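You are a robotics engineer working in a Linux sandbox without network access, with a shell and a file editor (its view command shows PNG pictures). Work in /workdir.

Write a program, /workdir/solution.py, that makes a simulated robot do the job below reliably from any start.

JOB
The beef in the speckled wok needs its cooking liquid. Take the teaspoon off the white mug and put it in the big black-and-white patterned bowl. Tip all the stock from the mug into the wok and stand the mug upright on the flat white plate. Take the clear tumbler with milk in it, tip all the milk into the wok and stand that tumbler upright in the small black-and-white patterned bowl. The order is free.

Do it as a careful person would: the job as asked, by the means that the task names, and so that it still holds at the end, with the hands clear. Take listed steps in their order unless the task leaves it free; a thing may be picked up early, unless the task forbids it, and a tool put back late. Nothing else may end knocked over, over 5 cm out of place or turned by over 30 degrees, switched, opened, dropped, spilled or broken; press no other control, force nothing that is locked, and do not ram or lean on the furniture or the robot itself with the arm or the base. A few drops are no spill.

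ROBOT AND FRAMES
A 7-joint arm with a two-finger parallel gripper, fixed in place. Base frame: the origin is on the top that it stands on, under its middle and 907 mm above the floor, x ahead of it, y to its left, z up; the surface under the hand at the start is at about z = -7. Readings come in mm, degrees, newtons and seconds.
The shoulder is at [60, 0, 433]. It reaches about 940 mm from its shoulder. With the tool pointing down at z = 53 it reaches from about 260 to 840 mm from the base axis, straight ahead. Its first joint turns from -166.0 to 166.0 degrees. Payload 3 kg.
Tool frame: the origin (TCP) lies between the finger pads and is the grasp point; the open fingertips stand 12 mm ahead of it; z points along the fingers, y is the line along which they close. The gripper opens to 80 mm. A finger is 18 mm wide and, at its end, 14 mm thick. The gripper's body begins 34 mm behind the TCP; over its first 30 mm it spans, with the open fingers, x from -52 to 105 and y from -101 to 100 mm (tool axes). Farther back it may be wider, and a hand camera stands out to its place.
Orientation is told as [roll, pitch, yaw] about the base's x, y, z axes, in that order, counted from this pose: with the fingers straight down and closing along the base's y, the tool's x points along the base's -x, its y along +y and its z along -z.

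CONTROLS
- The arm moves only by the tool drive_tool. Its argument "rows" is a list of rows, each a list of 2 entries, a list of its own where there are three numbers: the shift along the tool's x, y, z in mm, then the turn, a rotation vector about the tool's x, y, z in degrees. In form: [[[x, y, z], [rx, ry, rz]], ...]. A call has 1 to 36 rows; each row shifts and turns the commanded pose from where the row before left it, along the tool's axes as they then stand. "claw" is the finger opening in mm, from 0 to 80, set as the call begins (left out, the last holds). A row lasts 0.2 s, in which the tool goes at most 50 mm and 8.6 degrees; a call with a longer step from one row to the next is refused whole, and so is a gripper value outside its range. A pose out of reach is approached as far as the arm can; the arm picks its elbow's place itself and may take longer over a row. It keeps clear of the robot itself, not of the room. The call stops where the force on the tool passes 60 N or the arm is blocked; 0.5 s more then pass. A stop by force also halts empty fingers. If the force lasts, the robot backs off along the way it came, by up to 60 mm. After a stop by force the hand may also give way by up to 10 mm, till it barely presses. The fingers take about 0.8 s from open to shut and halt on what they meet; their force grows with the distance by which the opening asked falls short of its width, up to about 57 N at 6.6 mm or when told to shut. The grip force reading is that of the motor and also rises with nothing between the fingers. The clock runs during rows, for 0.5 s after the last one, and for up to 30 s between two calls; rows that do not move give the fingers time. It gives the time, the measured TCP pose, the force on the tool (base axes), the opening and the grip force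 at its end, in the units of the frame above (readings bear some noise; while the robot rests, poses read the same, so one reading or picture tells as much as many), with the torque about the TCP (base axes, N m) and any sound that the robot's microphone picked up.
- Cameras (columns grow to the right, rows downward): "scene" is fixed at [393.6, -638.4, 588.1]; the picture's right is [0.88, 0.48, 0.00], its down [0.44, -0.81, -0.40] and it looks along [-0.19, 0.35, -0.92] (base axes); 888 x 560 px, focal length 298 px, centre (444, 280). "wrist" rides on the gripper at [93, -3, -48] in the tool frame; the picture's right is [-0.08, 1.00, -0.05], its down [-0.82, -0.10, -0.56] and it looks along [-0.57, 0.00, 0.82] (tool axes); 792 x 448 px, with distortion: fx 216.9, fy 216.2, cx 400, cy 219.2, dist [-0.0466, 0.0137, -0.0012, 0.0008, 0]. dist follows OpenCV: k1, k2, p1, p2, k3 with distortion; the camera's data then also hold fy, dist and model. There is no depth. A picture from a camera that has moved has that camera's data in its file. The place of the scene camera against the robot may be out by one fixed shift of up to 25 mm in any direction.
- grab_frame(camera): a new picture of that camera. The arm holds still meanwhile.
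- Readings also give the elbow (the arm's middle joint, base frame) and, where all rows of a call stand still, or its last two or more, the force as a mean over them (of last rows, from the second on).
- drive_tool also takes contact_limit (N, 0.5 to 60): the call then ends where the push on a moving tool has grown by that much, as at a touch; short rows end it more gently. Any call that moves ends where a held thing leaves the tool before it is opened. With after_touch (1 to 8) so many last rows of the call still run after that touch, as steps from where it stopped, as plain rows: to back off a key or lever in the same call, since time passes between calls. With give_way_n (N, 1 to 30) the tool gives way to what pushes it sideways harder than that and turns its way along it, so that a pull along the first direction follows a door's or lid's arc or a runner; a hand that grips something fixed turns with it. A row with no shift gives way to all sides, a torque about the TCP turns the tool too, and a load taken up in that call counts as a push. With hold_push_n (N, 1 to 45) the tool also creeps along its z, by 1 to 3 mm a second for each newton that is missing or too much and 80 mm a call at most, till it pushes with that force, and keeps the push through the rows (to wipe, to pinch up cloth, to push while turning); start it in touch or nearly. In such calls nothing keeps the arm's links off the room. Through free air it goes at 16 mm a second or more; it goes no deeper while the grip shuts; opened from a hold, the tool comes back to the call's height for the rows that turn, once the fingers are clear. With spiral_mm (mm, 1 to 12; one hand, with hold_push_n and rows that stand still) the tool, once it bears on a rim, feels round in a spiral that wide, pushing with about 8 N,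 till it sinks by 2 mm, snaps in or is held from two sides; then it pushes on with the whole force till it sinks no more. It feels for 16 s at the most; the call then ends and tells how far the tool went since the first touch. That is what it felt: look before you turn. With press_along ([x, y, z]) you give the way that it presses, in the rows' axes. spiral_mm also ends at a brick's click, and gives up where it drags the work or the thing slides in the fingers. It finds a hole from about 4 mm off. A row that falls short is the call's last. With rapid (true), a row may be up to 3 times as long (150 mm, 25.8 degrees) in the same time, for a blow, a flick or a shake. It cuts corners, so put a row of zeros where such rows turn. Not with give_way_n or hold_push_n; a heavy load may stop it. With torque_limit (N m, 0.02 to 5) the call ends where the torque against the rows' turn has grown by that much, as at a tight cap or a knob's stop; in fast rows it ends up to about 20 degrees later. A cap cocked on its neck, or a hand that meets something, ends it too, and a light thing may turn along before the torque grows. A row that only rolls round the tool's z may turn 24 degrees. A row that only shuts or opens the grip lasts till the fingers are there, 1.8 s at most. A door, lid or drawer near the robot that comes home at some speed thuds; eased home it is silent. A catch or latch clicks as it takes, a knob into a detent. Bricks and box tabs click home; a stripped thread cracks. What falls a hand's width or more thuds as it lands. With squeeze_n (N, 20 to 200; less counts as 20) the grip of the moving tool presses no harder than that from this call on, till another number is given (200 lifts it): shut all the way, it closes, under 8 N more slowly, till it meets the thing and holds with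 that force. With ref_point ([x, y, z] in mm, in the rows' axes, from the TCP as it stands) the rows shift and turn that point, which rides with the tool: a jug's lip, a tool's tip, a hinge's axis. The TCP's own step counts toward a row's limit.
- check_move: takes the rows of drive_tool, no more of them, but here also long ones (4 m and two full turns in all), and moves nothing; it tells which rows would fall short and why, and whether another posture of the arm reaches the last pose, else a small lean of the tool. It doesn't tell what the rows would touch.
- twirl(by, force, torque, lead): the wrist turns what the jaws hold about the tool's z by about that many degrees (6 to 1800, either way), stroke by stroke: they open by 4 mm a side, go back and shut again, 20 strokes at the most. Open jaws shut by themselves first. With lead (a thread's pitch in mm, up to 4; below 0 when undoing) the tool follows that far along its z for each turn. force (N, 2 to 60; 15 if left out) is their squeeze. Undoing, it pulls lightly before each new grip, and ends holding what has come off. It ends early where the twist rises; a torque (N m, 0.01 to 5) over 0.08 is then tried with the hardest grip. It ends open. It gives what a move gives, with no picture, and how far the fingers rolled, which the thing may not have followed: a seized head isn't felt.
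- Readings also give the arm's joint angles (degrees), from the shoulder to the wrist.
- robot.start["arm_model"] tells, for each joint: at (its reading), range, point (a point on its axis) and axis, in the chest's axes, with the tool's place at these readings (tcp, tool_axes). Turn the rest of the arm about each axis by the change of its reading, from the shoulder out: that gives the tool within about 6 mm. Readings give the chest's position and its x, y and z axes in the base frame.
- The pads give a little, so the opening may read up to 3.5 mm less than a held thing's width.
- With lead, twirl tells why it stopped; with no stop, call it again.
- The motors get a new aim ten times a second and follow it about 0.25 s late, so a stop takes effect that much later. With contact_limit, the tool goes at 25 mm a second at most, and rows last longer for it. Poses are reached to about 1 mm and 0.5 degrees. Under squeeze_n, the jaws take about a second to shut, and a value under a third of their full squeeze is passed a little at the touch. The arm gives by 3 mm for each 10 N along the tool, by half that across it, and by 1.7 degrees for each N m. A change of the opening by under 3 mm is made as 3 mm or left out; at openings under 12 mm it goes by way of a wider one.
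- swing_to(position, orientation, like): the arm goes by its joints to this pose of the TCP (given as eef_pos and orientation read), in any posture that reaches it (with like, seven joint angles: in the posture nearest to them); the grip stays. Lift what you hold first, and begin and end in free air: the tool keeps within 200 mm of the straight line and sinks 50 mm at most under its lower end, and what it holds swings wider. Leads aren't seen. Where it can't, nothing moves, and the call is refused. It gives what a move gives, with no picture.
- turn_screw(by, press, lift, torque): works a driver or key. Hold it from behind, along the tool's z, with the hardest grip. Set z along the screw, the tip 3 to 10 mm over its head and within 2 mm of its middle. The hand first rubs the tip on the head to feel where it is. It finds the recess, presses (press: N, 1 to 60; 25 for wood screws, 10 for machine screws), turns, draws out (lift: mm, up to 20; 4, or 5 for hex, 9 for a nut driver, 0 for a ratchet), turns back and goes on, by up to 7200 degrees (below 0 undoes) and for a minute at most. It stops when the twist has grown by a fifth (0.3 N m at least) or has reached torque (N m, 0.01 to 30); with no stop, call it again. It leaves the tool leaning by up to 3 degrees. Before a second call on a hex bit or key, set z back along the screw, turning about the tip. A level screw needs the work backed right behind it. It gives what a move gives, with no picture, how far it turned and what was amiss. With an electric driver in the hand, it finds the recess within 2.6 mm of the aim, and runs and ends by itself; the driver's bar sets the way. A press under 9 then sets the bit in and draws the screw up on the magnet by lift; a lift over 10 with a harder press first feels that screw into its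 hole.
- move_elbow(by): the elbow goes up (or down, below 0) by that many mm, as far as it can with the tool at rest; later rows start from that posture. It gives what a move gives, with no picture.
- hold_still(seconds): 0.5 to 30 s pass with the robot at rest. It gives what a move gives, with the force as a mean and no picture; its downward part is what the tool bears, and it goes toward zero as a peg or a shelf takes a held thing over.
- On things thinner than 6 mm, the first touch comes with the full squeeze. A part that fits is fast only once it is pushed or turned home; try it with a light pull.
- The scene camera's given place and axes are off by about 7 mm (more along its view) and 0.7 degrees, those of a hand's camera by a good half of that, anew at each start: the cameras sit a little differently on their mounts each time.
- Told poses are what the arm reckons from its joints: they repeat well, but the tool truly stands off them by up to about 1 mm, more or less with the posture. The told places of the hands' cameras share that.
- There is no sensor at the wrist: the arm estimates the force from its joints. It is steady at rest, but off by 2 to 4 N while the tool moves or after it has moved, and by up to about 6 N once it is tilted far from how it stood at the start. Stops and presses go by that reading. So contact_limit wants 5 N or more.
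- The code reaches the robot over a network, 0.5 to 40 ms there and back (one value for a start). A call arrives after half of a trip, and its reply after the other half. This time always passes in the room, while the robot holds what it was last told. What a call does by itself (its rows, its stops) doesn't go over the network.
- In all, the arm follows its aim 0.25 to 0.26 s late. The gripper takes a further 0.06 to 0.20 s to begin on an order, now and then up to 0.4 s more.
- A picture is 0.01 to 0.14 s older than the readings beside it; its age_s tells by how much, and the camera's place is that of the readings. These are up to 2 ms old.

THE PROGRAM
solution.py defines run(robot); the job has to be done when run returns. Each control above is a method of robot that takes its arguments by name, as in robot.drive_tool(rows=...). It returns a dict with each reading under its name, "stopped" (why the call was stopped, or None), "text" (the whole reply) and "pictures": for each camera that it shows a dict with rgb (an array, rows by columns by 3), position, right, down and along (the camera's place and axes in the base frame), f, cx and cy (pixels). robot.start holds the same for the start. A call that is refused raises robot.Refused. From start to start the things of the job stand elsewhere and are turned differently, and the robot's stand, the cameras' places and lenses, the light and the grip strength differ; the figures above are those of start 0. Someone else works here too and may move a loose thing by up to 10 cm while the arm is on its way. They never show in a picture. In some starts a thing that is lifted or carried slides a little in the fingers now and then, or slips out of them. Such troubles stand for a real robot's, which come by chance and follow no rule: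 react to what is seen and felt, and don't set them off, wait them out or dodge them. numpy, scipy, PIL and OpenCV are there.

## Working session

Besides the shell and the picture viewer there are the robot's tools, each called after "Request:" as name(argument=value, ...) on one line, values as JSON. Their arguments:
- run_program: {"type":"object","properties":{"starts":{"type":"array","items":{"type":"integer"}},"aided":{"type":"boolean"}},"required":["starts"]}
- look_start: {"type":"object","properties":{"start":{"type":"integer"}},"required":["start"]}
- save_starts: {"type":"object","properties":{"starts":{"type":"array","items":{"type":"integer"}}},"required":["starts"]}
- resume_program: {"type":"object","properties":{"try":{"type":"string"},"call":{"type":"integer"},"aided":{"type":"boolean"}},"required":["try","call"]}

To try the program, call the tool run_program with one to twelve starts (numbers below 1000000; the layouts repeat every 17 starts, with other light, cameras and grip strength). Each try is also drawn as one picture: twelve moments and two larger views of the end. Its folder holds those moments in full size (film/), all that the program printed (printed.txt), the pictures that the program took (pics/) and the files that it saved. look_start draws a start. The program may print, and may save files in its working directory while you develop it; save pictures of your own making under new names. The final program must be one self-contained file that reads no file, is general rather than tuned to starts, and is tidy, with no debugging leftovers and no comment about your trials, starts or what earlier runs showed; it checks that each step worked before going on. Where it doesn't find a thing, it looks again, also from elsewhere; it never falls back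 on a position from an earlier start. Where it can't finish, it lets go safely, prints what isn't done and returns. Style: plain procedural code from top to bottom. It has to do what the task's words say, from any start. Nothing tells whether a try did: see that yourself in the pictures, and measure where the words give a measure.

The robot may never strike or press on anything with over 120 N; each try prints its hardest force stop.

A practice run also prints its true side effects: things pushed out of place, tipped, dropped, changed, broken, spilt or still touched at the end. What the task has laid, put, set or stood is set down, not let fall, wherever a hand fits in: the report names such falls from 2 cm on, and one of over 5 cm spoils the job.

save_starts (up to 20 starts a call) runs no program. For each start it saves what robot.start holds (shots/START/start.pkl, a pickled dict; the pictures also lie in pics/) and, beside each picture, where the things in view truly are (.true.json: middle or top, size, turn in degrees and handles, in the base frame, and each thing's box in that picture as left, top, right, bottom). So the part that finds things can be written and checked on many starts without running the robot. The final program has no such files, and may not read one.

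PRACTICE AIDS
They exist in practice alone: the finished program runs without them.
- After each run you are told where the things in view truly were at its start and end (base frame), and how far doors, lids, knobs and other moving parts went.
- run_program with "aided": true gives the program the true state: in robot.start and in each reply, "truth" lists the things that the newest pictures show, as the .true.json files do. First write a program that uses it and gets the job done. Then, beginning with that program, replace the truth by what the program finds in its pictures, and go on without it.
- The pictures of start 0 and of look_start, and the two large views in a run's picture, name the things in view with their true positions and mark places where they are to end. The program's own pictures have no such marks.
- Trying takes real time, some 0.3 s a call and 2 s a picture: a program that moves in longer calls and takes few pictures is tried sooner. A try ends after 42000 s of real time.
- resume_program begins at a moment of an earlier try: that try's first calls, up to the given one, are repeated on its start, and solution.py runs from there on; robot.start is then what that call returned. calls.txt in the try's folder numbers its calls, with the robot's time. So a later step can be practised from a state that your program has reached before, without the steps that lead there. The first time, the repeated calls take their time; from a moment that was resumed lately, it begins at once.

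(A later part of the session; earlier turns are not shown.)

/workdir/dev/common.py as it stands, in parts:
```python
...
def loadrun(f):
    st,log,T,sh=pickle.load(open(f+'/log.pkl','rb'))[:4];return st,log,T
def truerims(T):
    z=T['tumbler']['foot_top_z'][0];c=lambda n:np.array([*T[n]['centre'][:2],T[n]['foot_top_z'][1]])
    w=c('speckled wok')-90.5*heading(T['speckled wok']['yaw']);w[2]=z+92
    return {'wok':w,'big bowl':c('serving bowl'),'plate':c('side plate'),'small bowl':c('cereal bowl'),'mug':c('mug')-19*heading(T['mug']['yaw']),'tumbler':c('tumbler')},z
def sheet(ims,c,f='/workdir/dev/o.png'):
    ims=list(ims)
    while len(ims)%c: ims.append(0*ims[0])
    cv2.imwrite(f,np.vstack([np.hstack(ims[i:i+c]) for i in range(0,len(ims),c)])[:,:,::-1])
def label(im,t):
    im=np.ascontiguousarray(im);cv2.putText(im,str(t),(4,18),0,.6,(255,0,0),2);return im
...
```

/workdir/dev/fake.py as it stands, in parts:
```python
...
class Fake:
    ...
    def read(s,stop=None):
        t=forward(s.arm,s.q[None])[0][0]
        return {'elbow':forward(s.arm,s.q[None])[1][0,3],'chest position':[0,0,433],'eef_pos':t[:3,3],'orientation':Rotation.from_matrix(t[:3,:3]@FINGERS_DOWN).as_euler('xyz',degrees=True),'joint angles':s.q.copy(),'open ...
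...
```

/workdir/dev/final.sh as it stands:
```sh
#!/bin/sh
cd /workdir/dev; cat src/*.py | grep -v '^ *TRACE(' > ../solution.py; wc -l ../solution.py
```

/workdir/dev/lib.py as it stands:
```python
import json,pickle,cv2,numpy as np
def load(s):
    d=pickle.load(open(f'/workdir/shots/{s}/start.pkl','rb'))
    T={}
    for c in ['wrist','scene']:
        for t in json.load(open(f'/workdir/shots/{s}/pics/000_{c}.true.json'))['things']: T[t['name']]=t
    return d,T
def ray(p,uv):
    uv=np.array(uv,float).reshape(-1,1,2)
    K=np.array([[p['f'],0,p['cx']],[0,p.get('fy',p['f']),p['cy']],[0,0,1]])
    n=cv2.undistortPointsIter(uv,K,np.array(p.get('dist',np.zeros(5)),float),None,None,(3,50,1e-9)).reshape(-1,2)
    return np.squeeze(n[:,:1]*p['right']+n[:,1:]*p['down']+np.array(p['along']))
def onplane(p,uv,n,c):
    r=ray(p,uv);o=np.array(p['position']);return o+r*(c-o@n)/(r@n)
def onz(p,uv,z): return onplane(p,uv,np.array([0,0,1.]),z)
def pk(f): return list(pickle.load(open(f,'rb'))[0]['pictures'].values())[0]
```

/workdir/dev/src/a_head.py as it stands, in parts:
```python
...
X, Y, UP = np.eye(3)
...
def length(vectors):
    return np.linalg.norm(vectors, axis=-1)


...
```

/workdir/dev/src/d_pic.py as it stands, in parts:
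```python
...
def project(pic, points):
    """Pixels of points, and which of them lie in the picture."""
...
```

View /workdir/dev/o.png

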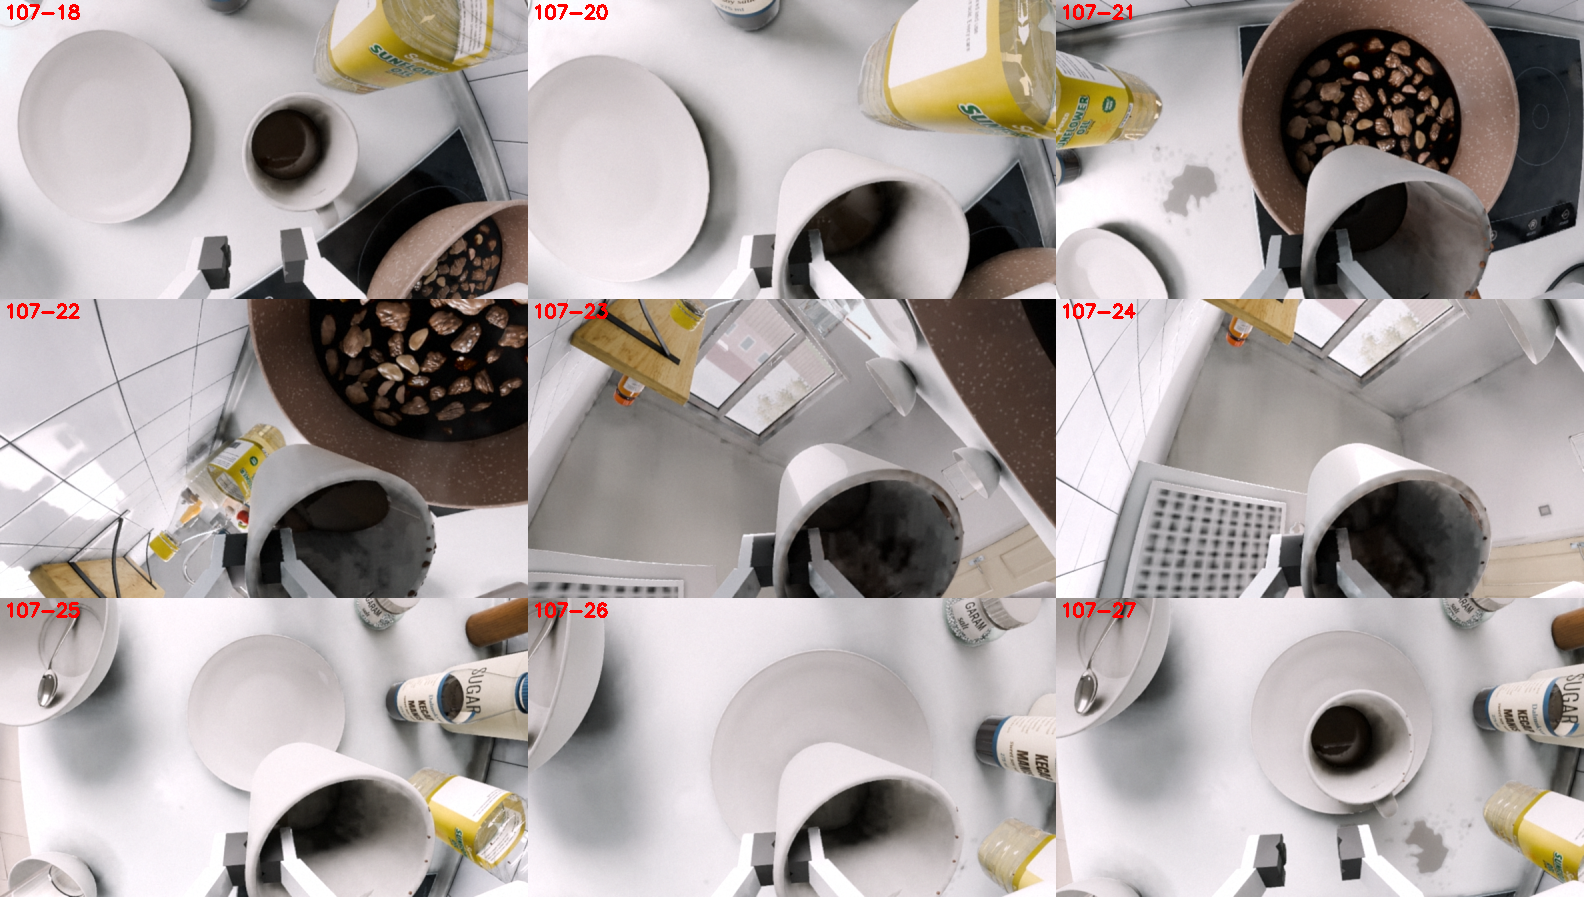

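```bash
cd /workdir/dev; cat > t1.py <<'E'
from common import *
ims=[]
def crop(s,i,n):
    p=loadrun(f'/workdir/runs/040_start{s}')[1][i];R,_=truerims(p['truth'])
    c=R[n]-UP*55;u,v=project(p,c[None])[0][0];h=48*p['f']/length(c-p['position'])
    im=cv2.resize(cv2.getRectSubPix(p['rgb'],(int(2*h),int(2*h)),(float(u),float(v))),(226,226),interpolation=cv2.INTER_CUBIC)
    g=0.5 if n=='mug' else 2.0
    ims.append(label((255*(im/255.)**g).astype(np.uint8),f'{s}-{i}'))
crop(107,18,'mug')
for s in (107,101,1060,73,1093,79): crop(s,27,'mug')
crop(107,8,'tumbler')
for s in (107,101,1060,73,1093,79): crop(s,17,'tumbler')
sheet(ims,7)
E
python t1.py
```

```text
(no output)
```

View /workdir/dev/o.png

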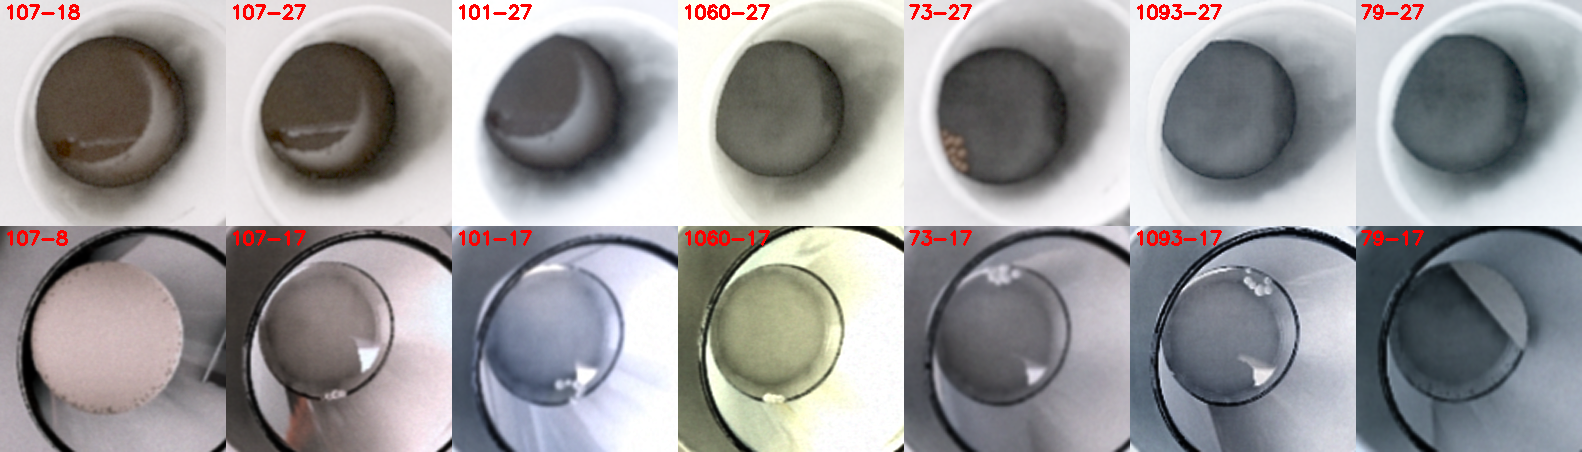

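```bash
cd /workdir/dev; ./final.sh; cp ../solution.py final_v2.py; awk 'length>120{print FILENAME": "FNR}' ../solution.py; grep -n "TRACE\|open(\|pickle\|truth" ../solution.py; python -c "
import re,ast;s=open('/workdir/solution.py').read();ast.parse(s)
print([s[:m.start()].count('\n') for m in re.finditer(r'\n\n\n\n|[^\n-]\n\n?(def |# ---)',s)])"
```

```text
1195 ../solution.py
[49, 327, 446, 599, 829, 1138]
```

Request:
run_program(starts=[112,113,114,115,116,117,118,119,120,121,122,123])

```text
start 112: the program ran to its end; ended at 181 s after 107 calls; force stops 0; side effects: none; picture: runs/041_start112/film.png
truly, at the start (base frame, mm): teaspoon middle [767.0, 213.0, 94.0], turned -148.0 degrees; serving bowl middle [676.0, 638.0, 35.0], turned -149.0 degrees; mug middle [752.0, 203.0, 40.0], turned -148.0 degrees; speckled wok middle [590.0, 5.0, 51.0], turned 176.0 degrees; side plate middle [764.0, 428.0, 3.0], turned -135.0 degrees; tumbler middle [633.0, 308.0, 39.0], turned -148.0 degrees; cereal bowl middle [510.0, 525.0, 22.0], turned -72.0 degrees; minus key middle [395.0, 26.0, -2.0], slid to -0.0 (shut 0.0, open 2.0); plus key middle [358.0, -6.0, -2.0], slid to -0.0 (shut 0.0, open 2.0); left zone key middle [467.0, 89.0, -2.0], slid to -0.0 (shut 0.0, open 2.0); beef chunk middle [587.0, -20.0, 19.0], turned -136.0 degrees; garlic slice middle [602.0, -7.0, 25.0], turned -73.0 degrees; beef chunk middle [596.0, -39.0, 20.0], turned -101.0 degrees; shallot slice middle [615.0, -34.0, 25.0], turned -75.0 degrees; beef chunk middle [603.0, 24.0, 16.0], turned -122.0 degrees; beef chunk middle [614.0, 50.0, 16.0], turned -126.0 degrees
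truly, at the end (base frame, mm): teaspoon middle [660.0, 629.0, 20.0], turned -149.0 degrees; serving bowl middle [676.0, 638.0, 35.0], turned -149.0 degrees; mug middle [754.0, 411.0, 46.0], turned -126.0 degrees; speckled wok middle [590.0, 5.0, 51.0], turned 176.0 degrees; side plate middle [764.0, 428.0, 3.0], turned -135.0 degrees; tumbler middle [510.0, 524.0, 51.0], turned -97.0 degrees; cereal bowl middle [510.0, 524.0, 22.0], turned -72.0 degrees; sweet soy bottle middle [900.0, 279.0, 84.0], turned -165.0 degrees; measuring jug middle [931.0, 559.0, 65.0], turned 121.0 degrees; lid middle [928.0, 155.0, 260.0], turned -116.0 degrees; sunflower oil bottle middle [928.0, 155.0, 129.0], turned -116.0 degrees; shallot slice middle [698.0, 64.0, 26.0], turned -111.0 degrees
truly, parts that move: minus key slides from 0 (shut) to 2 (open) mm: -0 at the start, -0 to -0 on the way, -0 at the end; plus key slides from 0 (shut) to 2 (open) mm: -0 at the start, -0 to -0 on the way, -0 at the end; left zone key slides from 0 (shut) to 2 (open) mm: -0 at the start, -0 to -0 on the way, -0 at the end; right zone key slides from 0 (shut) to 2 (open) mm: -0 at the start, -0 to -0 on the way, -0 at the end; top hob unit pan drawer slides from 0 (shut) to 475 (open) mm: 0 at the start, 0 to 0 on the way, 0 at the end; top left unit drawer slides from 0 (shut) to 475 (open) mm: 0 at the start, 0 to 0 on the way, 0 at the end
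Trouble with the mug: the arm was stopped on its way.

start 113: the program ran to its end; ended at 149 s after 90 calls; force stops 0; side effects: none; picture: runs/041_start113/film.png
truly, at the start (base frame, mm): teaspoon middle [349.0, -725.0, 92.0], turned 136.0 degrees; serving bowl middle [727.0, -528.0, 33.0], turned -135.0 degrees; mug middle [336.0, -712.0, 38.0], turned 137.0 degrees; speckled wok middle [82.0, -552.0, 49.0], turned 83.0 degrees; side plate middle [549.0, -704.0, 1.0], turned 143.0 degrees; tumbler middle [417.0, -591.0, 37.0], turned 154.0 degrees; cereal bowl middle [499.0, -384.0, 20.0], turned 50.0 degrees; minus key middle [82.0, -388.0, -4.0], slid to -0.0 (shut 0.0, open 2.0); shallot slice middle [39.0, -541.0, 21.0], turned -174.0 degrees; plus key middle [44.0, -356.0, -4.0], slid to -0.0 (shut 0.0, open 2.0); beef chunk middle [58.0, -548.0, 17.0], turned 131.0 degrees; garlic slice middle [70.0, -563.0, 23.0], turned -166.0 degrees; beef chunk middle [38.0, -556.0, 18.0], turned 166.0 degrees; beef chunk middle [17.0, -555.0, 18.0], turned 68.0 degrees; left zone key middle [156.0, -448.0, -4.0], slid to -0.0 (shut 0.0, open 2.0); shallot slice middle [42.0, -575.0, 24.0], turned -168.0 degrees
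truly, at the end (base frame, mm): teaspoon middle [720.0, -511.0, 18.0], turned 104.0 degrees; serving bowl middle [727.0, -528.0, 33.0], turned -135.0 degrees; mug middle [525.0, -685.0, 45.0], turned 151.0 degrees; speckled wok middle [82.0, -552.0, 49.0], turned 83.0 degrees; side plate middle [549.0, -704.0, 1.0], turned 143.0 degrees; tumbler middle [498.0, -383.0, 49.0], turned -177.0 degrees; cereal bowl middle [498.0, -383.0, 20.0], turned 50.0 degrees; left zone key middle [156.0, -448.0, -4.0], slid to -0.0 (shut 0.0, open 2.0); minus key middle [82.0, -388.0, -4.0], slid to -0.0 (shut 0.0, open 2.0); beef chunk middle [173.0, -653.0, 24.0], turned 58.0 degrees; beef chunk middle [149.0, -633.0, 15.0], turned 127.0 degrees
truly, parts that move: minus key slides from 0 (shut) to 2 (open) mm: -0 at the start, -0 to -0 on the way, -0 at the end; plus key slides from 0 (shut) to 2 (open) mm: -0 at the start, -0 to -0 on the way, -0 at the end; left zone key slides from 0 (shut) to 2 (open) mm: -0 at the start, -0 to -0 on the way, -0 at the end; right zone key slides from 0 (shut) to 2 (open) mm: -0 at the start, -0 to -0 on the way, -0 at the end

start 114: the program ran to its end; ended at 154 s after 92 calls; force stops 0; side effects: none; picture: runs/041_start114/film.png
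truly, at the start (base frame, mm): teaspoon middle [688.0, -446.0, 94.0], turned 157.0 degrees; serving bowl middle [928.0, -83.0, 35.0], turned 68.0 degrees; mug middle [671.0, -439.0, 40.0], turned 157.0 degrees; speckled wok middle [386.0, -458.0, 51.0], turned 143.0 degrees; side plate middle [832.0, -328.0, 3.0], turned -170.0 degrees; tumbler middle [642.0, -274.0, 39.0], turned 168.0 degrees; cereal bowl middle [715.0, -101.0, 22.0], turned 64.0 degrees; plus key middle [232.0, -291.0, -2.0], slid to -0.0 (shut 0.0, open 2.0); minus key middle [282.0, -295.0, -2.0], slid to -0.0 (shut 0.0, open 2.0); right zone key middle [137.0, -281.0, -2.0], slid to -0.0 (shut 0.0, open 2.0); left zone key middle [376.0, -305.0, -2.0], slid to -0.0 (shut 0.0, open 2.0); garlic slice middle [390.0, -475.0, 25.0], turned -107.0 degrees; beef chunk middle [370.0, -478.0, 19.0], turned -169.0 degrees; beef chunk middle [408.0, -450.0, 16.0], turned -155.0 degrees; beef chunk middle [367.0, -499.0, 20.0], turned -134.0 degrees; shallot slice middle [385.0, -505.0, 25.0], turned -108.0 degrees
truly, at the end (base frame, mm): teaspoon middle [912.0, -74.0, 21.0], turned 153.0 degrees; serving bowl middle [928.0, -83.0, 35.0], turned 68.0 degrees; mug middle [813.0, -335.0, 46.0], turned -167.0 degrees; speckled wok middle [386.0, -458.0, 51.0], turned 143.0 degrees; side plate middle [832.0, -328.0, 3.0], turned -170.0 degrees; tumbler middle [714.0, -101.0, 51.0], turned -148.0 degrees; cereal bowl middle [714.0, -101.0, 22.0], turned 64.0 degrees; left zone key middle [376.0, -305.0, -2.0], slid to -0.0 (shut 0.0, open 2.0); top hob unit pan drawer middle [427.0, -168.0, -129.0], slid to 0.0 (shut 0.0, open 475.0); minus key middle [282.0, -295.0, -2.0], slid to -0.0 (shut 0.0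, open 2.0)
truly, parts that move: plus key slides from 0 (shut) to 2 (open) mm: -0 at the start, -0 to -0 on the way, -0 at the end; minus key slides from 0 (shut) to 2 (open) mm: -0 at the start, -0 to -0 on the way, -0 at the end; right zone key slides from 0 (shut) to 2 (open) mm: -0 at the start, -0 to -0 on the way, -0 at the end; left zone key slides from 0 (shut) to 2 (open) mm: -0 at the start, -0 to -0 on the way, -0 at the end; top hob unit pan drawer slides from 0 (shut) to 475 (open) mm: 0 at the start, 0 to 0 on the way, 0 at the end; top left unit drawer slides from 0 (shut) to 475 (open) mm: 0 at the start, 0 to 0 on the way, 0 at the end

start 115: the program ran to its end; ended at 156 s after 96 calls; force stops 0; side effects: none; picture: runs/041_start115/film.png
truly, at the start (base frame, mm): teaspoon middle [262.0, -794.0, 101.0], turned 153.0 degrees; serving bowl middle [686.0, -640.0, 42.0], turned 133.0 degrees; mug middle [246.0, -785.0, 47.0], turned 153.0 degrees; speckled wok middle [33.0, -575.0, 58.0], turned 78.0 degrees; side plate middle [448.0, -758.0, 10.0], turned 140.0 degrees; tumbler middle [345.0, -631.0, 46.0], turned 144.0 degrees; cereal bowl middle [458.0, -434.0, 29.0], turned 119.0 degrees
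truly, at the end (base frame, mm): teaspoon middle [680.0, -623.0, 27.0], turned 113.0 degrees; serving bowl middle [686.0, -640.0, 42.0], turned 133.0 degrees; mug middle [431.0, -761.0, 53.0], turned -171.0 degrees; speckled wok middle [33.0, -575.0, 58.0], turned 78.0 degrees; side plate middle [448.0, -758.0, 10.0], turned 140.0 degrees; tumbler middle [459.0, -435.0, 58.0], turned -169.0 degrees; cereal bowl middle [459.0, -435.0, 29.0], turned 119.0 degrees; left zone key middle [108.0, -470.0, 5.0], slid to -0.0 (shut 0.0, open 2.0); top hob unit pan drawer middle [234.0, -397.0, -122.0], slid to 0.0 (shut 0.0, open 475.0); minus key middle [41.0, -403.0, 5.0], slid to -0.0 (shut 0.0, open 2.0)
truly, parts that move: top hob unit pan drawer slides from 0 (shut) to 475 (open) mm: 0 at the start, 0 to 0 on the way, 0 at the end; left zone key slides from 0 (shut) to 2 (open) mm: -0 at the start, -0 to -0 on the way, -0 at the end; minus key slides from 0 (shut) to 2 (open) mm: -0 at the start, -0 to -0 on the way, -0 at the end; top left unit drawer slides from 0 (shut) to 475 (open) mm: 0 at the start, 0 to 0 on the way, 0 at the end

start 116: the program ran to its end; ended at 220 s after 173 calls; force stops 0; side effects: spilled 13 ml or g; something was spilt; picture: runs/041_start116/film.png
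truly, at the start (base frame, mm): teaspoon middle [646.0, -455.0, 94.0], turned -168.0 degrees; serving bowl middle [944.0, -101.0, 36.0], turned 155.0 degrees; mug middle [628.0, -459.0, 41.0], turned -168.0 degrees; speckled wok middle [366.0, -447.0, 51.0], turned 122.0 degrees; side plate middle [815.0, -318.0, 3.0], turned 166.0 degrees; tumbler middle [615.0, -310.0, 39.0], turned 179.0 degrees; cereal bowl middle [550.0, -50.0, 22.0], turned -82.0 degrees
truly, at the end (base frame, mm): teaspoon middle [927.0, -94.0, 21.0], turned 154.0 degrees; serving bowl middle [944.0, -101.0, 36.0], turned 155.0 degrees; mug middle [798.0, -325.0, 47.0], turned -158.0 degrees; speckled wok middle [366.0, -447.0, 51.0], turned 122.0 degrees; side plate middle [815.0, -318.0, 3.0], turned 166.0 degrees; tumbler middle [549.0, -50.0, 52.0], turned -175.0 degrees; cereal bowl middle [550.0, -50.0, 22.0], turned -82.0 degrees; left zone key middle [347.0, -303.0, -2.0], slid to -0.0 (shut 0.0, open 2.0); top hob unit pan drawer middle [401.0, -167.0, -129.0], slid to 0.0 (shut 0.0, open 475.0); minus key middle [253.0, -292.0, -2.0], slid to -0.0 (shut 0.0, open 2.0)
truly, parts that move: top hob unit pan drawer slides from 0 (shut) to 475 (open) mm: 0 at the start, 0 to 0 on the way, 0 at the end; left zone key slides from 0 (shut) to 2 (open) mm: -0 at the start, -0 to -0 on the way, -0 at the end; minus key slides from 0 (shut) to 2 (open) mm: -0 at the start, -0 to -0 on the way, -0 at the end; top left unit drawer slides from 0 (shut) to 475 (open) mm: 0 at the start, 0 to 0 on the way, 0 at the end; second left unit drawer slides from 0 (shut) to 475 (open) mm: 0 at the start, 0 to 0 on the way, 0 at the end; plus key slides from 0 (shut) to 2 (open) mm: -0 at the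 start, -0 to -0 on the way, -0 at the end
Trouble with the mug: the arm was stopped on its way.
Trouble with the mug: I cannot get hold of the mug.

start 117: the program ran to its end; ended at 143 s after 91 calls; force stops 0; side effects: none; picture: runs/041_start117/film.png
truly, at the start (base frame, mm): teaspoon middle [685.0, -423.0, 98.0], turned 174.0 degrees; serving bowl middle [913.0, -70.0, 40.0], turned 156.0 degrees; mug middle [667.0, -421.0, 45.0], turned 174.0 degrees; speckled wok middle [409.0, -404.0, 55.0], turned 118.0 degrees; side plate middle [841.0, -301.0, 7.0], turned 179.0 degrees; tumbler middle [644.0, -265.0, 43.0], turned 160.0 degrees; cereal bowl middle [673.0, 2.0, 26.0], turned -139.0 degrees
truly, at the end (base frame, mm): teaspoon middle [900.0, -58.0, 25.0], turned 136.0 degrees; serving bowl middle [913.0, -70.0, 40.0], turned 156.0 degrees; mug middle [824.0, -311.0, 51.0], turned -151.0 degrees; speckled wok middle [409.0, -404.0, 55.0], turned 118.0 degrees; side plate middle [841.0, -301.0, 7.0], turned 179.0 degrees; tumbler middle [674.0, 1.0, 56.0], turned -149.0 degrees; cereal bowl middle [674.0, 1.0, 26.0], turned -139.0 degrees; left zone key middle [382.0, -280.0, 2.0], slid to -0.0 (shut 0.0, open 2.0); top hob unit pan drawer middle [433.0, -143.0, -125.0], slid to 0.0 (shut 0.0, open 475.0); minus key middle [288.0, -271.0, 2.0], slid to -0.0 (shut 0.0, open 2.0); beef chunk middle [466.0, -424.0, 22.0], turned -138.0 degrees
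truly, parts that move: left zone key slides from 0 (shut) to 2 (open) mm: -0 at the start, -0 to -0 on the way, -0 at the end; top hob unit pan drawer slides from 0 (shut) to 475 (open) mm: 0 at the start, 0 to 0 on the way, 0 at the end; minus key slides from 0 (shut) to 2 (open) mm: -0 at the start, -0 to -0 on the way, -0 at the end; plus key slides from 0 (shut) to 2 (open) mm: -0 at the start, -0 to -0 on the way, -0 at the end; top left unit drawer slides from 0 (shut) to 475 (open) mm: 0 at the start, 0 to 0 on the way, 0 at the end

start 118: the program ran to its end; ended at 185 s after 131 calls; force stops 0; side effects: none; picture: runs/041_start118/film.png
truly, at the start (base frame, mm): teaspoon middle [312.0, -777.0, 98.0], turned 133.0 degrees; serving bowl middle [713.0, -593.0, 40.0], turned 136.0 degrees; mug middle [300.0, -763.0, 45.0], turned 133.0 degrees; speckled wok middle [72.0, -573.0, 55.0], turned 74.0 degrees; side plate middle [502.0, -722.0, 7.0], turned 156.0 degrees; tumbler middle [401.0, -600.0, 43.0], turned 144.0 degrees; cereal bowl middle [448.0, -348.0, 26.0], turned -34.0 degrees; beef chunk middle [-37.0, -614.0, 30.0], turned -133.0 degrees; beef chunk middle [-20.0, -609.0, 20.0], turned 94.0 degrees; garlic slice middle [-28.0, -631.0, 29.0], turned 66.0 degrees; shallot slice middle [29.0, -589.0, 30.0], turned -177.0 degrees; beef chunk middle [27.0, -570.0, 24.0], turned 157.0 degrees; beef chunk middle [-3.0, -599.0, 22.0], turned -155.0 degrees; garlic slice middle [18.0, -609.0, 30.0], turned 60.0 degrees; garlic slice middle [0.0, -629.0, 30.0], turned -164.0 degrees; beef chunk middle [48.0, -565.0, 24.0], turned 122.0 degrees
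truly, at the end (base frame, mm): teaspoon middle [704.0, -577.0, 25.0], turned 118.0 degrees; serving bowl middle [713.0, -593.0, 40.0], turned 136.0 degrees; mug middle [478.0, -708.0, 51.0], turned 163.0 degrees; speckled wok middle [72.0, -573.0, 55.0], turned 74.0 degrees; side plate middle [502.0, -722.0, 7.0], turned 156.0 degrees; tumbler middle [448.0, -348.0, 56.0], turned 120.0 degrees; cereal bowl middle [448.0, -348.0, 26.0], turned -34.0 degrees; measuring jug middle [625.0, -881.0, 70.0], turned -17.0 degrees; sweet soy bottle middle [408.0, -906.0, 89.0], turned 113.0 degrees
truly, parts that move: left zone key slides from 0 (shut) to 2 (open) mm: -0 at the start, -0 to -0 on the way, -0 at the end; top hob unit pan drawer slides from 0 (shut) to 475 (open) mm: 0 at the start, 0 to 0 on the way, 0 at the end; minus key slides from 0 (shut) to 2 (open) mm: -0 at the start, -0 to -0 on the way, -0 at the end; plus key slides from 0 (shut) to 2 (open) mm: -0 at the start, -0 to -0 on the way, -0 at the end; top left unit drawer slides from 0 (shut) to 475 (open) mm: 0 at the start, 0 to 0 on the way, 0 at the end; right zone key slides from 0 (shut) to 2 (open) mm: -0 at the start, -0 to -0 on the way, -0 at the end
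Trouble with the teaspoon: the arm was stopped on its way.
Trouble with the tumbler: the tumbler has slid in the fingers.

start 119: the program ran to its end; ended at 141 s after 90 calls; force stops 0; side effects: none; picture: runs/041_start119/film.png
truly, at the start (base frame, mm): teaspoon middle [276.0, -766.0, 94.0], turned 115.0 degrees; serving bowl middle [655.0, -615.0, 35.0], turned 143.0 degrees; mug middle [268.0, -750.0, 40.0], turned 115.0 degrees; speckled wok middle [33.0, -566.0, 51.0], turned 72.0 degrees; side plate middle [460.0, -744.0, 3.0], turned 126.0 degrees; tumbler middle [344.0, -621.0, 39.0], turned 131.0 degrees; cereal bowl middle [389.0, -397.0, 22.0], turned 136.0 degrees
truly, at the end (base frame, mm): teaspoon middle [655.0, -596.0, 21.0], turned 96.0 degrees; serving bowl middle [655.0, -615.0, 35.0], turned 143.0 degrees; mug middle [444.0, -736.0, 46.0], turned 148.0 degrees; speckled wok middle [33.0, -566.0, 51.0], turned 72.0 degrees; side plate middle [460.0, -744.0, 3.0], turned 126.0 degrees; tumbler middle [387.0, -400.0, 51.0], turned 98.0 degrees; cereal bowl middle [387.0, -400.0, 22.0], turned 137.0 degrees; left zone key middle [104.0, -463.0, -2.0], slid to -0.0 (shut 0.0, open 2.0); minus key middle [36.0, -396.0, -2.0], slid to -0.0 (shut 0.0, open 2.0); beef chunk middle [81.0, -623.0, 17.0], turned 122.0 degrees
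truly, parts that move: left zone key slides from 0 (shut) to 2 (open) mm: -0 at the start, -0 to -0 on the way, -0 at the end; minus key slides from 0 (shut) to 2 (open) mm: -0 at the start, -0 to -0 on the way, -0 at the end

start 120: the program ran to its end; ended at 148 s after 93 calls; force stops 0; side effects: none; picture: runs/041_start120/film.png
truly, at the start (base frame, mm): teaspoon middle [787.0, 172.0, 92.0], turned -135.0 degrees; serving bowl middle [697.0, 581.0, 33.0], turned 101.0 degrees; mug middle [774.0, 159.0, 38.0], turned -135.0 degrees; speckled wok middle [585.0, -29.0, 49.0], turned 168.0 degrees; side plate middle [814.0, 349.0, 1.0], turned -121.0 degrees; tumbler middle [650.0, 251.0, 37.0], turned -139.0 degrees; cereal bowl middle [420.0, 344.0, 20.0], turned -32.0 degrees; left zone key middle [472.0, 45.0, -4.0], slid to -0.0 (shut 0.0, open 2.0); minus key middle [398.0, -14.0, -4.0], slid to -0.0 (shut 0.0, open 2.0); plus key middle [359.0, -46.0, -4.0], slid to -0.0 (shut 0.0, open 2.0); garlic slice middle [595.0, -42.0, 23.0], turned -81.0 degrees; beef chunk middle [601.0, -12.0, 14.0], turned -130.0 degrees; beef chunk middle [579.0, -53.0, 18.0], turned -144.0 degrees; beef chunk middle [616.0, 12.0, 14.0], turned -134.0 degrees; beef chunk middle [636.0, 26.0, 15.0], turned -141.0 degrees; beef chunk middle [621.0, -10.0, 16.0], turned -51.0 degrees
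truly, at the end (base frame, mm): teaspoon middle [678.0, 581.0, 18.0], turned -179.0 degrees; serving bowl middle [697.0, 581.0, 33.0], turned 101.0 degrees; mug middle [805.0, 331.0, 45.0], turned -118.0 degrees; speckled wok middle [585.0, -29.0, 49.0], turned 168.0 degrees; side plate middle [814.0, 349.0, 1.0], turned -121.0 degrees; tumbler middle [419.0, 344.0, 50.0], turned -165.0 degrees; cereal bowl middle [419.0, 344.0, 20.0], turned -32.0 degrees; left zone key middle [472.0, 45.0, -4.0], slid to -0.0 (shut 0.0, open 2.0); top hob unit pan drawer middle [412.0, 179.0, -131.0], slid to 0.0 (shut 0.0, open 475.0); minus key middle [398.0, -14.0, -4.0], slid to -0.0 (shut 0.0, open 2.0)
truly, parts that move: left zone key slides from 0 (shut) to 2 (open) mm: -0 at the start, -0 to -0 on the way, -0 at the end; minus key slides from 0 (shut) to 2 (open) mm: -0 at the start, -0 to -0 on the way, -0 at the end; plus key slides from 0 (shut) to 2 (open) mm: -0 at the start, -0 to -0 on the way, -0 at the end; top hob unit pan drawer slides from 0 (shut) to 475 (open) mm: 0 at the start, 0 to 0 on the way, 0 at the end; top left unit drawer slides from 0 (shut) to 475 (open) mm: 0 at the start, 0 to 0 on the way, 0 at the end

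start 121: the program ran to its end; ended at 156 s after 95 calls; force stops 0; side effects: none; picture: runs/041_start121/film.png
truly, at the start (base frame, mm): teaspoon middle [365.0, -713.0, 94.0], turned 153.0 degrees; serving bowl middle [722.0, -552.0, 35.0], turned 134.0 degrees; mug middle [349.0, -705.0, 40.0], turned 153.0 degrees; speckled wok middle [99.0, -556.0, 51.0], turned 97.0 degrees; side plate middle [520.0, -672.0, 3.0], turned 153.0 degrees; tumbler middle [404.0, -546.0, 39.0], turned 147.0 degrees; cereal bowl middle [508.0, -316.0, 22.0], turned -165.0 degrees
truly, at the end (base frame, mm): teaspoon middle [704.0, -548.0, 20.0], turned 176.0 degrees; serving bowl middle [722.0, -552.0, 35.0], turned 134.0 degrees; mug middle [503.0, -670.0, 46.0], turned 172.0 degrees; speckled wok middle [99.0, -556.0, 51.0], turned 97.0 degrees; side plate middle [520.0, -672.0, 3.0], turned 153.0 degrees; tumbler middle [508.0, -316.0, 51.0], turned 121.0 degrees; cereal bowl middle [508.0, -316.0, 22.0], turned -165.0 degrees; left zone key middle [144.0, -425.0, -2.0], slid to -0.0 (shut 0.0, open 2.0); beef chunk middle [210.0, -632.0, 26.0], turned 73.0 degrees; beef chunk middle [167.0, -586.0, 17.0], turned 148.0 degrees; beef chunk middle [183.0, -618.0, 17.0], turned 141.0 degrees; minus key middle [69.0, -366.0, -2.0], slid to -0.0 (shut 0.0, open 2.0)
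truly, parts that move: left zone key slides from 0 (shut) to 2 (open) mm: -0 at the start, -0 to -0 on the way, -0 at the end; minus key slides from 0 (shut) to 2 (open) mm: -0 at the start, -0 to -0 on the way, -0 at the end

start 122: the program ran to its end; ended at 146 s after 91 calls; force stops 0; side effects: none; picture: runs/041_start122/film.png
truly, at the start (base frame, mm): teaspoon middle [750.0, -375.0, 96.0], turned 174.0 degrees; serving bowl middle [877.0, 68.0, 38.0], turned 117.0 degrees; mug middle [732.0, -373.0, 43.0], turned 174.0 degrees; speckled wok middle [458.0, -359.0, 54.0], turned 117.0 degrees; side plate middle [888.0, -215.0, 6.0], turned -174.0 degrees; tumbler middle [688.0, -220.0, 42.0], turned 164.0 degrees; cereal bowl middle [602.0, 72.0, 24.0], turned 101.0 degrees; minus key middle [324.0, -247.0, 1.0], slid to -0.0 (shut 0.0, open 2.0); left zone key middle [419.0, -247.0, 1.0], slid to -0.0 (shut 0.0, open 2.0); plus key middle [274.0, -247.0, 1.0], slid to -0.0 (shut 0.0, open 2.0); beef chunk middle [435.0, -370.0, 22.0], turned 165.0 degrees; garlic slice middle [454.0, -375.0, 28.0], turned -132.0 degrees; beef chunk middle [423.0, -387.0, 22.0], turned -160.0 degrees; beef chunk middle [406.0, -398.0, 23.0], turned 102.0 degrees; shallot slice middle [437.0, -401.0, 28.0], turned -134.0 degrees; beef chunk middle [481.0, -361.0, 19.0], turned 179.0 degrees
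truly, at the end (base frame, mm): teaspoon middle [862.0, 79.0, 23.0], turned 142.0 degrees; serving bowl middle [877.0, 68.0, 38.0], turned 117.0 degrees; mug middle [858.0, -216.0, 49.0], turned -169.0 degrees; speckled wok middle [458.0, -359.0, 54.0], turned 117.0 degrees; side plate middle [888.0, -215.0, 6.0], turned -174.0 degrees; tumbler middle [601.0, 73.0, 54.0], turned 142.0 degrees; cereal bowl middle [601.0, 73.0, 24.0], turned 101.0 degrees; left zone key middle [419.0, -247.0, 1.0], slid to -0.0 (shut 0.0, open 2.0); top hob unit pan drawer middle [456.0, -106.0, -127.0], slid to 0.0 (shut 0.0, open 475.0); minus key middle [324.0, -247.0, 1.0], slid to -0.0 (shut 0.0, open 2.0); beef chunk middle [495.0, -375.0, 20.0], turned -102.0 degrees
truly, parts that move: minus key slides from 0 (shut) to 2 (open) mm: -0 at the start, -0 to -0 on the way, -0 at the end; left zone key slides from 0 (shut) to 2 (open) mm: -0 at the start, -0 to -0 on the way, -0 at the end; plus key slides from 0 (shut) to 2 (open) mm: -0 at the start, -0 to -0 on the way, -0 at the end; right zone key slides from 0 (shut) to 2 (open) mm: -0 at the start, -0 to -0 on the way, -0 at the end; top hob unit pan drawer slides from 0 (shut) to 475 (open) mm: 0 at the start, 0 to 0 on the way, 0 at the end; top left unit drawer slides from 0 (shut) to 475 (open) mm: 0 at the start, 0 to 0 on the way, 0 at the end

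start 123: the program ran to its end; ended at 151 s after 92 calls; force stops 0; side effects: none; picture: runs/041_start123/film.png
truly, at the start (base frame, mm): teaspoon middle [297.0, -744.0, 96.0], turned 125.0 degrees; serving bowl middle [691.0, -572.0, 38.0], turned -51.0 degrees; mug middle [287.0, -729.0, 43.0], turned 125.0 degrees; speckled wok middle [75.0, -543.0, 53.0], turned 82.0 degrees; side plate middle [490.0, -700.0, 5.0], turned 144.0 degrees; tumbler middle [386.0, -560.0, 41.0], turned 149.0 degrees; cereal bowl middle [488.0, -408.0, 24.0], turned 82.0 degrees; left zone key middle [130.0, -426.0, 0.0], slid to -0.0 (shut 0.0, open 2.0); garlic slice middle [62.0, -554.0, 27.0], turned -167.0 degrees; minus key middle [59.0, -362.0, 0.0], slid to -0.0 (shut 0.0, open 2.0); shallot slice middle [32.0, -532.0, 26.0], turned -175.0 degrees; beef chunk middle [50.0, -539.0, 22.0], turned 130.0 degrees; beef chunk middle [93.0, -558.0, 19.0], turned 144.0 degrees; beef chunk middle [153.0, -587.0, 21.0], turned -155.0 degrees; beef chunk middle [118.0, -571.0, 19.0], turned 140.0 degrees; beef chunk middle [133.0, -591.0, 19.0], turned 133.0 degrees
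truly, at the end (base frame, mm): teaspoon middle [689.0, -553.0, 23.0], turned 97.0 degrees; serving bowl middle [691.0, -572.0, 38.0], turned -51.0 degrees; mug middle [475.0, -687.0, 49.0], turned 140.0 degrees; speckled wok middle [75.0, -543.0, 53.0], turned 82.0 degrees; side plate middle [490.0, -700.0, 5.0], turned 144.0 degrees; tumbler middle [487.0, -406.0, 54.0], turned 129.0 degrees; cereal bowl middle [487.0, -406.0, 24.0], turned 82.0 degrees; left zone key middle [130.0, -426.0, 0.0], slid to -0.0 (shut 0.0, open 2.0); beef chunk middle [133.0, -590.0, 19.0], turned 133.0 degrees; minus key middle [59.0, -362.0, 0.0], slid to -0.0 (shut 0.0, open 2.0); beef chunk middle [163.0, -646.0, 28.0], turned 57.0 degrees
truly, parts that move: left zone key slides from 0 (shut) to 2 (open) mm: -0 at the start, -0 to -0 on the way, -0 at the end; minus key slides from 0 (shut) to 2 (open) mm: -0 at the start, -0 to -0 on the way, -0 at the end; plus key slides from 0 (shut) to 2 (open) mm: -0 at the start, -0 to -0 on the way, -0 at the end; right zone key slides from 0 (shut) to 2 (open) mm: -0 at the start, -0 to -0 on the way, -0 at the end
```

```bash
cd /workdir; cmp solution.py dev/final_v2.py && echo same; ls runs | tail -20; cat runs/041_start116/printed.txt; cat runs/041_start116/calls.txt | cut -c1-200 | head -150
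```

```text
same
038_start107
039_start100
040_start101
040_start1060
040_start107
040_start1093
040_start73
040_start79
041_start112
041_start113
041_start114
041_start115
041_start116
041_start117
041_start118
041_start119
041_start120
041_start121
041_start122
041_start123
Trouble with the mug: the arm was stopped on its way.
Trouble with the mug: I cannot get hold of the mug.
1 2.5 s swing_to
2 7.0 s swing_to
3 8.1 s swing_to
4 8.2 s grab_frame
5 8.2 s grab_frame
6 8.3 s grab_frame
7 8.3 s grab_frame
8 10.0 s drive_tool
9 10.1 s grab_frame
10 10.1 s grab_frame
11 11.8 s drive_tool
12 11.9 s grab_frame
13 16.1 s drive_tool
14 16.1 s grab_frame
15 21.1 s swing_to
16 24.3 s swing_to
17 24.4 s grab_frame
18 24.4 s grab_frame
19 24.5 s grab_frame
20 24.5 s grab_frame
21 27.1 s drive_tool
22 27.2 s grab_frame
23 27.2 s grab_frame
24 27.3 s grab_frame
25 27.4 s grab_frame
26 28.9 s drive_tool
27 30.3 s drive_tool
28 31.5 s drive_tool
29 39.8 s swing_to
30 44.8 s drive_tool
31 44.8 s grab_frame
32 46.7 s drive_tool
33 48.5 s drive_tool
34 49.6 s drive_tool
35 51.1 s drive_tool
36 51.2 s grab_frame
37 51.2 s grab_frame
38 51.3 s grab_frame
39 51.4 s grab_frame
40 54.8 s swing_to
41 54.8 s grab_frame
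42 56.3 s drive_tool
43 58.5 s drive_tool
44 58.5 s grab_frame
45 60.1 s drive_tool
46 61.4 s drive_tool
47 61.4 s grab_frame
48 63.4 s drive_tool
49 65.4 s drive_tool
50 65.4 s grab_frame
51 67.2 s move_elbow
52 70.3 s drive_tool
53 70.4 s grab_frame
54 75.8 s drive_tool
55 78.3 s hold_still
56 78.4 s grab_frame
57 80.8 s drive_tool
58 83.3 s hold_still
59 83.3 s grab_frame
60 88.5 s drive_tool
61 90.0 s move_elbow
62 90.8 s drive_tool
63 94.2 s drive_tool
64 94.2 s grab_frame
65 94.3 s grab_frame
66 94.3 s grab_frame
67 94.4 s grab_frame
68 96.6 s drive_tool
69 96.7 s grab_frame
70 96.7 s grab_frame
71 96.8 s grab_frame
72 98.0 s drive_tool
73 100.4 s drive_tool
74 101.7 s drive_tool
75 103.5 s drive_tool
76 103.5 s grab_frame
77 103.5 s grab_frame
78 108.0 s drive_tool
79 108.0 s grab_frame
80 110.3 s drive_tool
81 112.5 s drive_tool
82 112.6 s grab_frame
83 114.1 s drive_tool
84 115.4 s drive_tool
85 115.5 s grab_frame
86 117.3 s drive_tool
87 118.6 s drive_tool
88 119.4 s drive_tool
89 122.5 s drive_tool
90 122.5 s grab_frame
91 122.6 s grab_frame
92 124.3 s drive_tool
93 124.3 s grab_frame
94 126.0 s drive_tool
95 126.1 s grab_frame
96 129.8 s drive_tool
97 129.8 s grab_frame
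98 131.3 s drive_tool
99 133.1 s drive_tool
100 134.6 s drive_tool
101 135.9 s drive_tool
102 136.0 s grab_frame
103 136.0 s grab_frame
104 137.6 s drive_tool
105 139.4 s drive_tool
106 140.9 s drive_tool
107 142.3 s drive_tool
108 142.3 s grab_frame
109 143.8 s drive_tool
110 145.7 s drive_tool
111 147.2 s drive_tool
112 148.6 s drive_tool
113 148.6 s grab_frame
114 150.1 s drive_tool
115 152.0 s drive_tool
116 153.6 s drive_tool
117 154.3 s drive_tool
118 157.3 s swing_to
119 157.4 s grab_frame
120 159.2 s drive_tool
121 159.2 s grab_frame
122 159.3 s grab_frame
123 161.0 s drive_tool
124 161.0 s grab_frame
125 165.5 s drive_tool
126 165.5 s grab_frame
127 165.6 s grab_frame
128 165.7 s grab_frame
129 165.7 s grab_frame
130 167.2 s drive_tool
131 169.4 s drive_tool
132 169.4 s grab_frame
133 169.5 s grab_frame
134 169.5 s grab_frame
135 169.6 s grab_frame
136 171.1 s drive_tool
137 172.5 s drive_tool
138 172.5 s grab_frame
139 172.6 s grab_frame
140 172.6 s grab_frame
141 172.7 s grab_frame
142 174.6 s drive_tool
143 177.9 s drive_tool
144 178.0 s grab_frame
145 179.9 s move_elbow
146 183.1 s drive_tool
147 183.1 s grab_frame
148 188.5 s drive_tool
149 191.1 s hold_still
150 191.1 s grab_frame
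```

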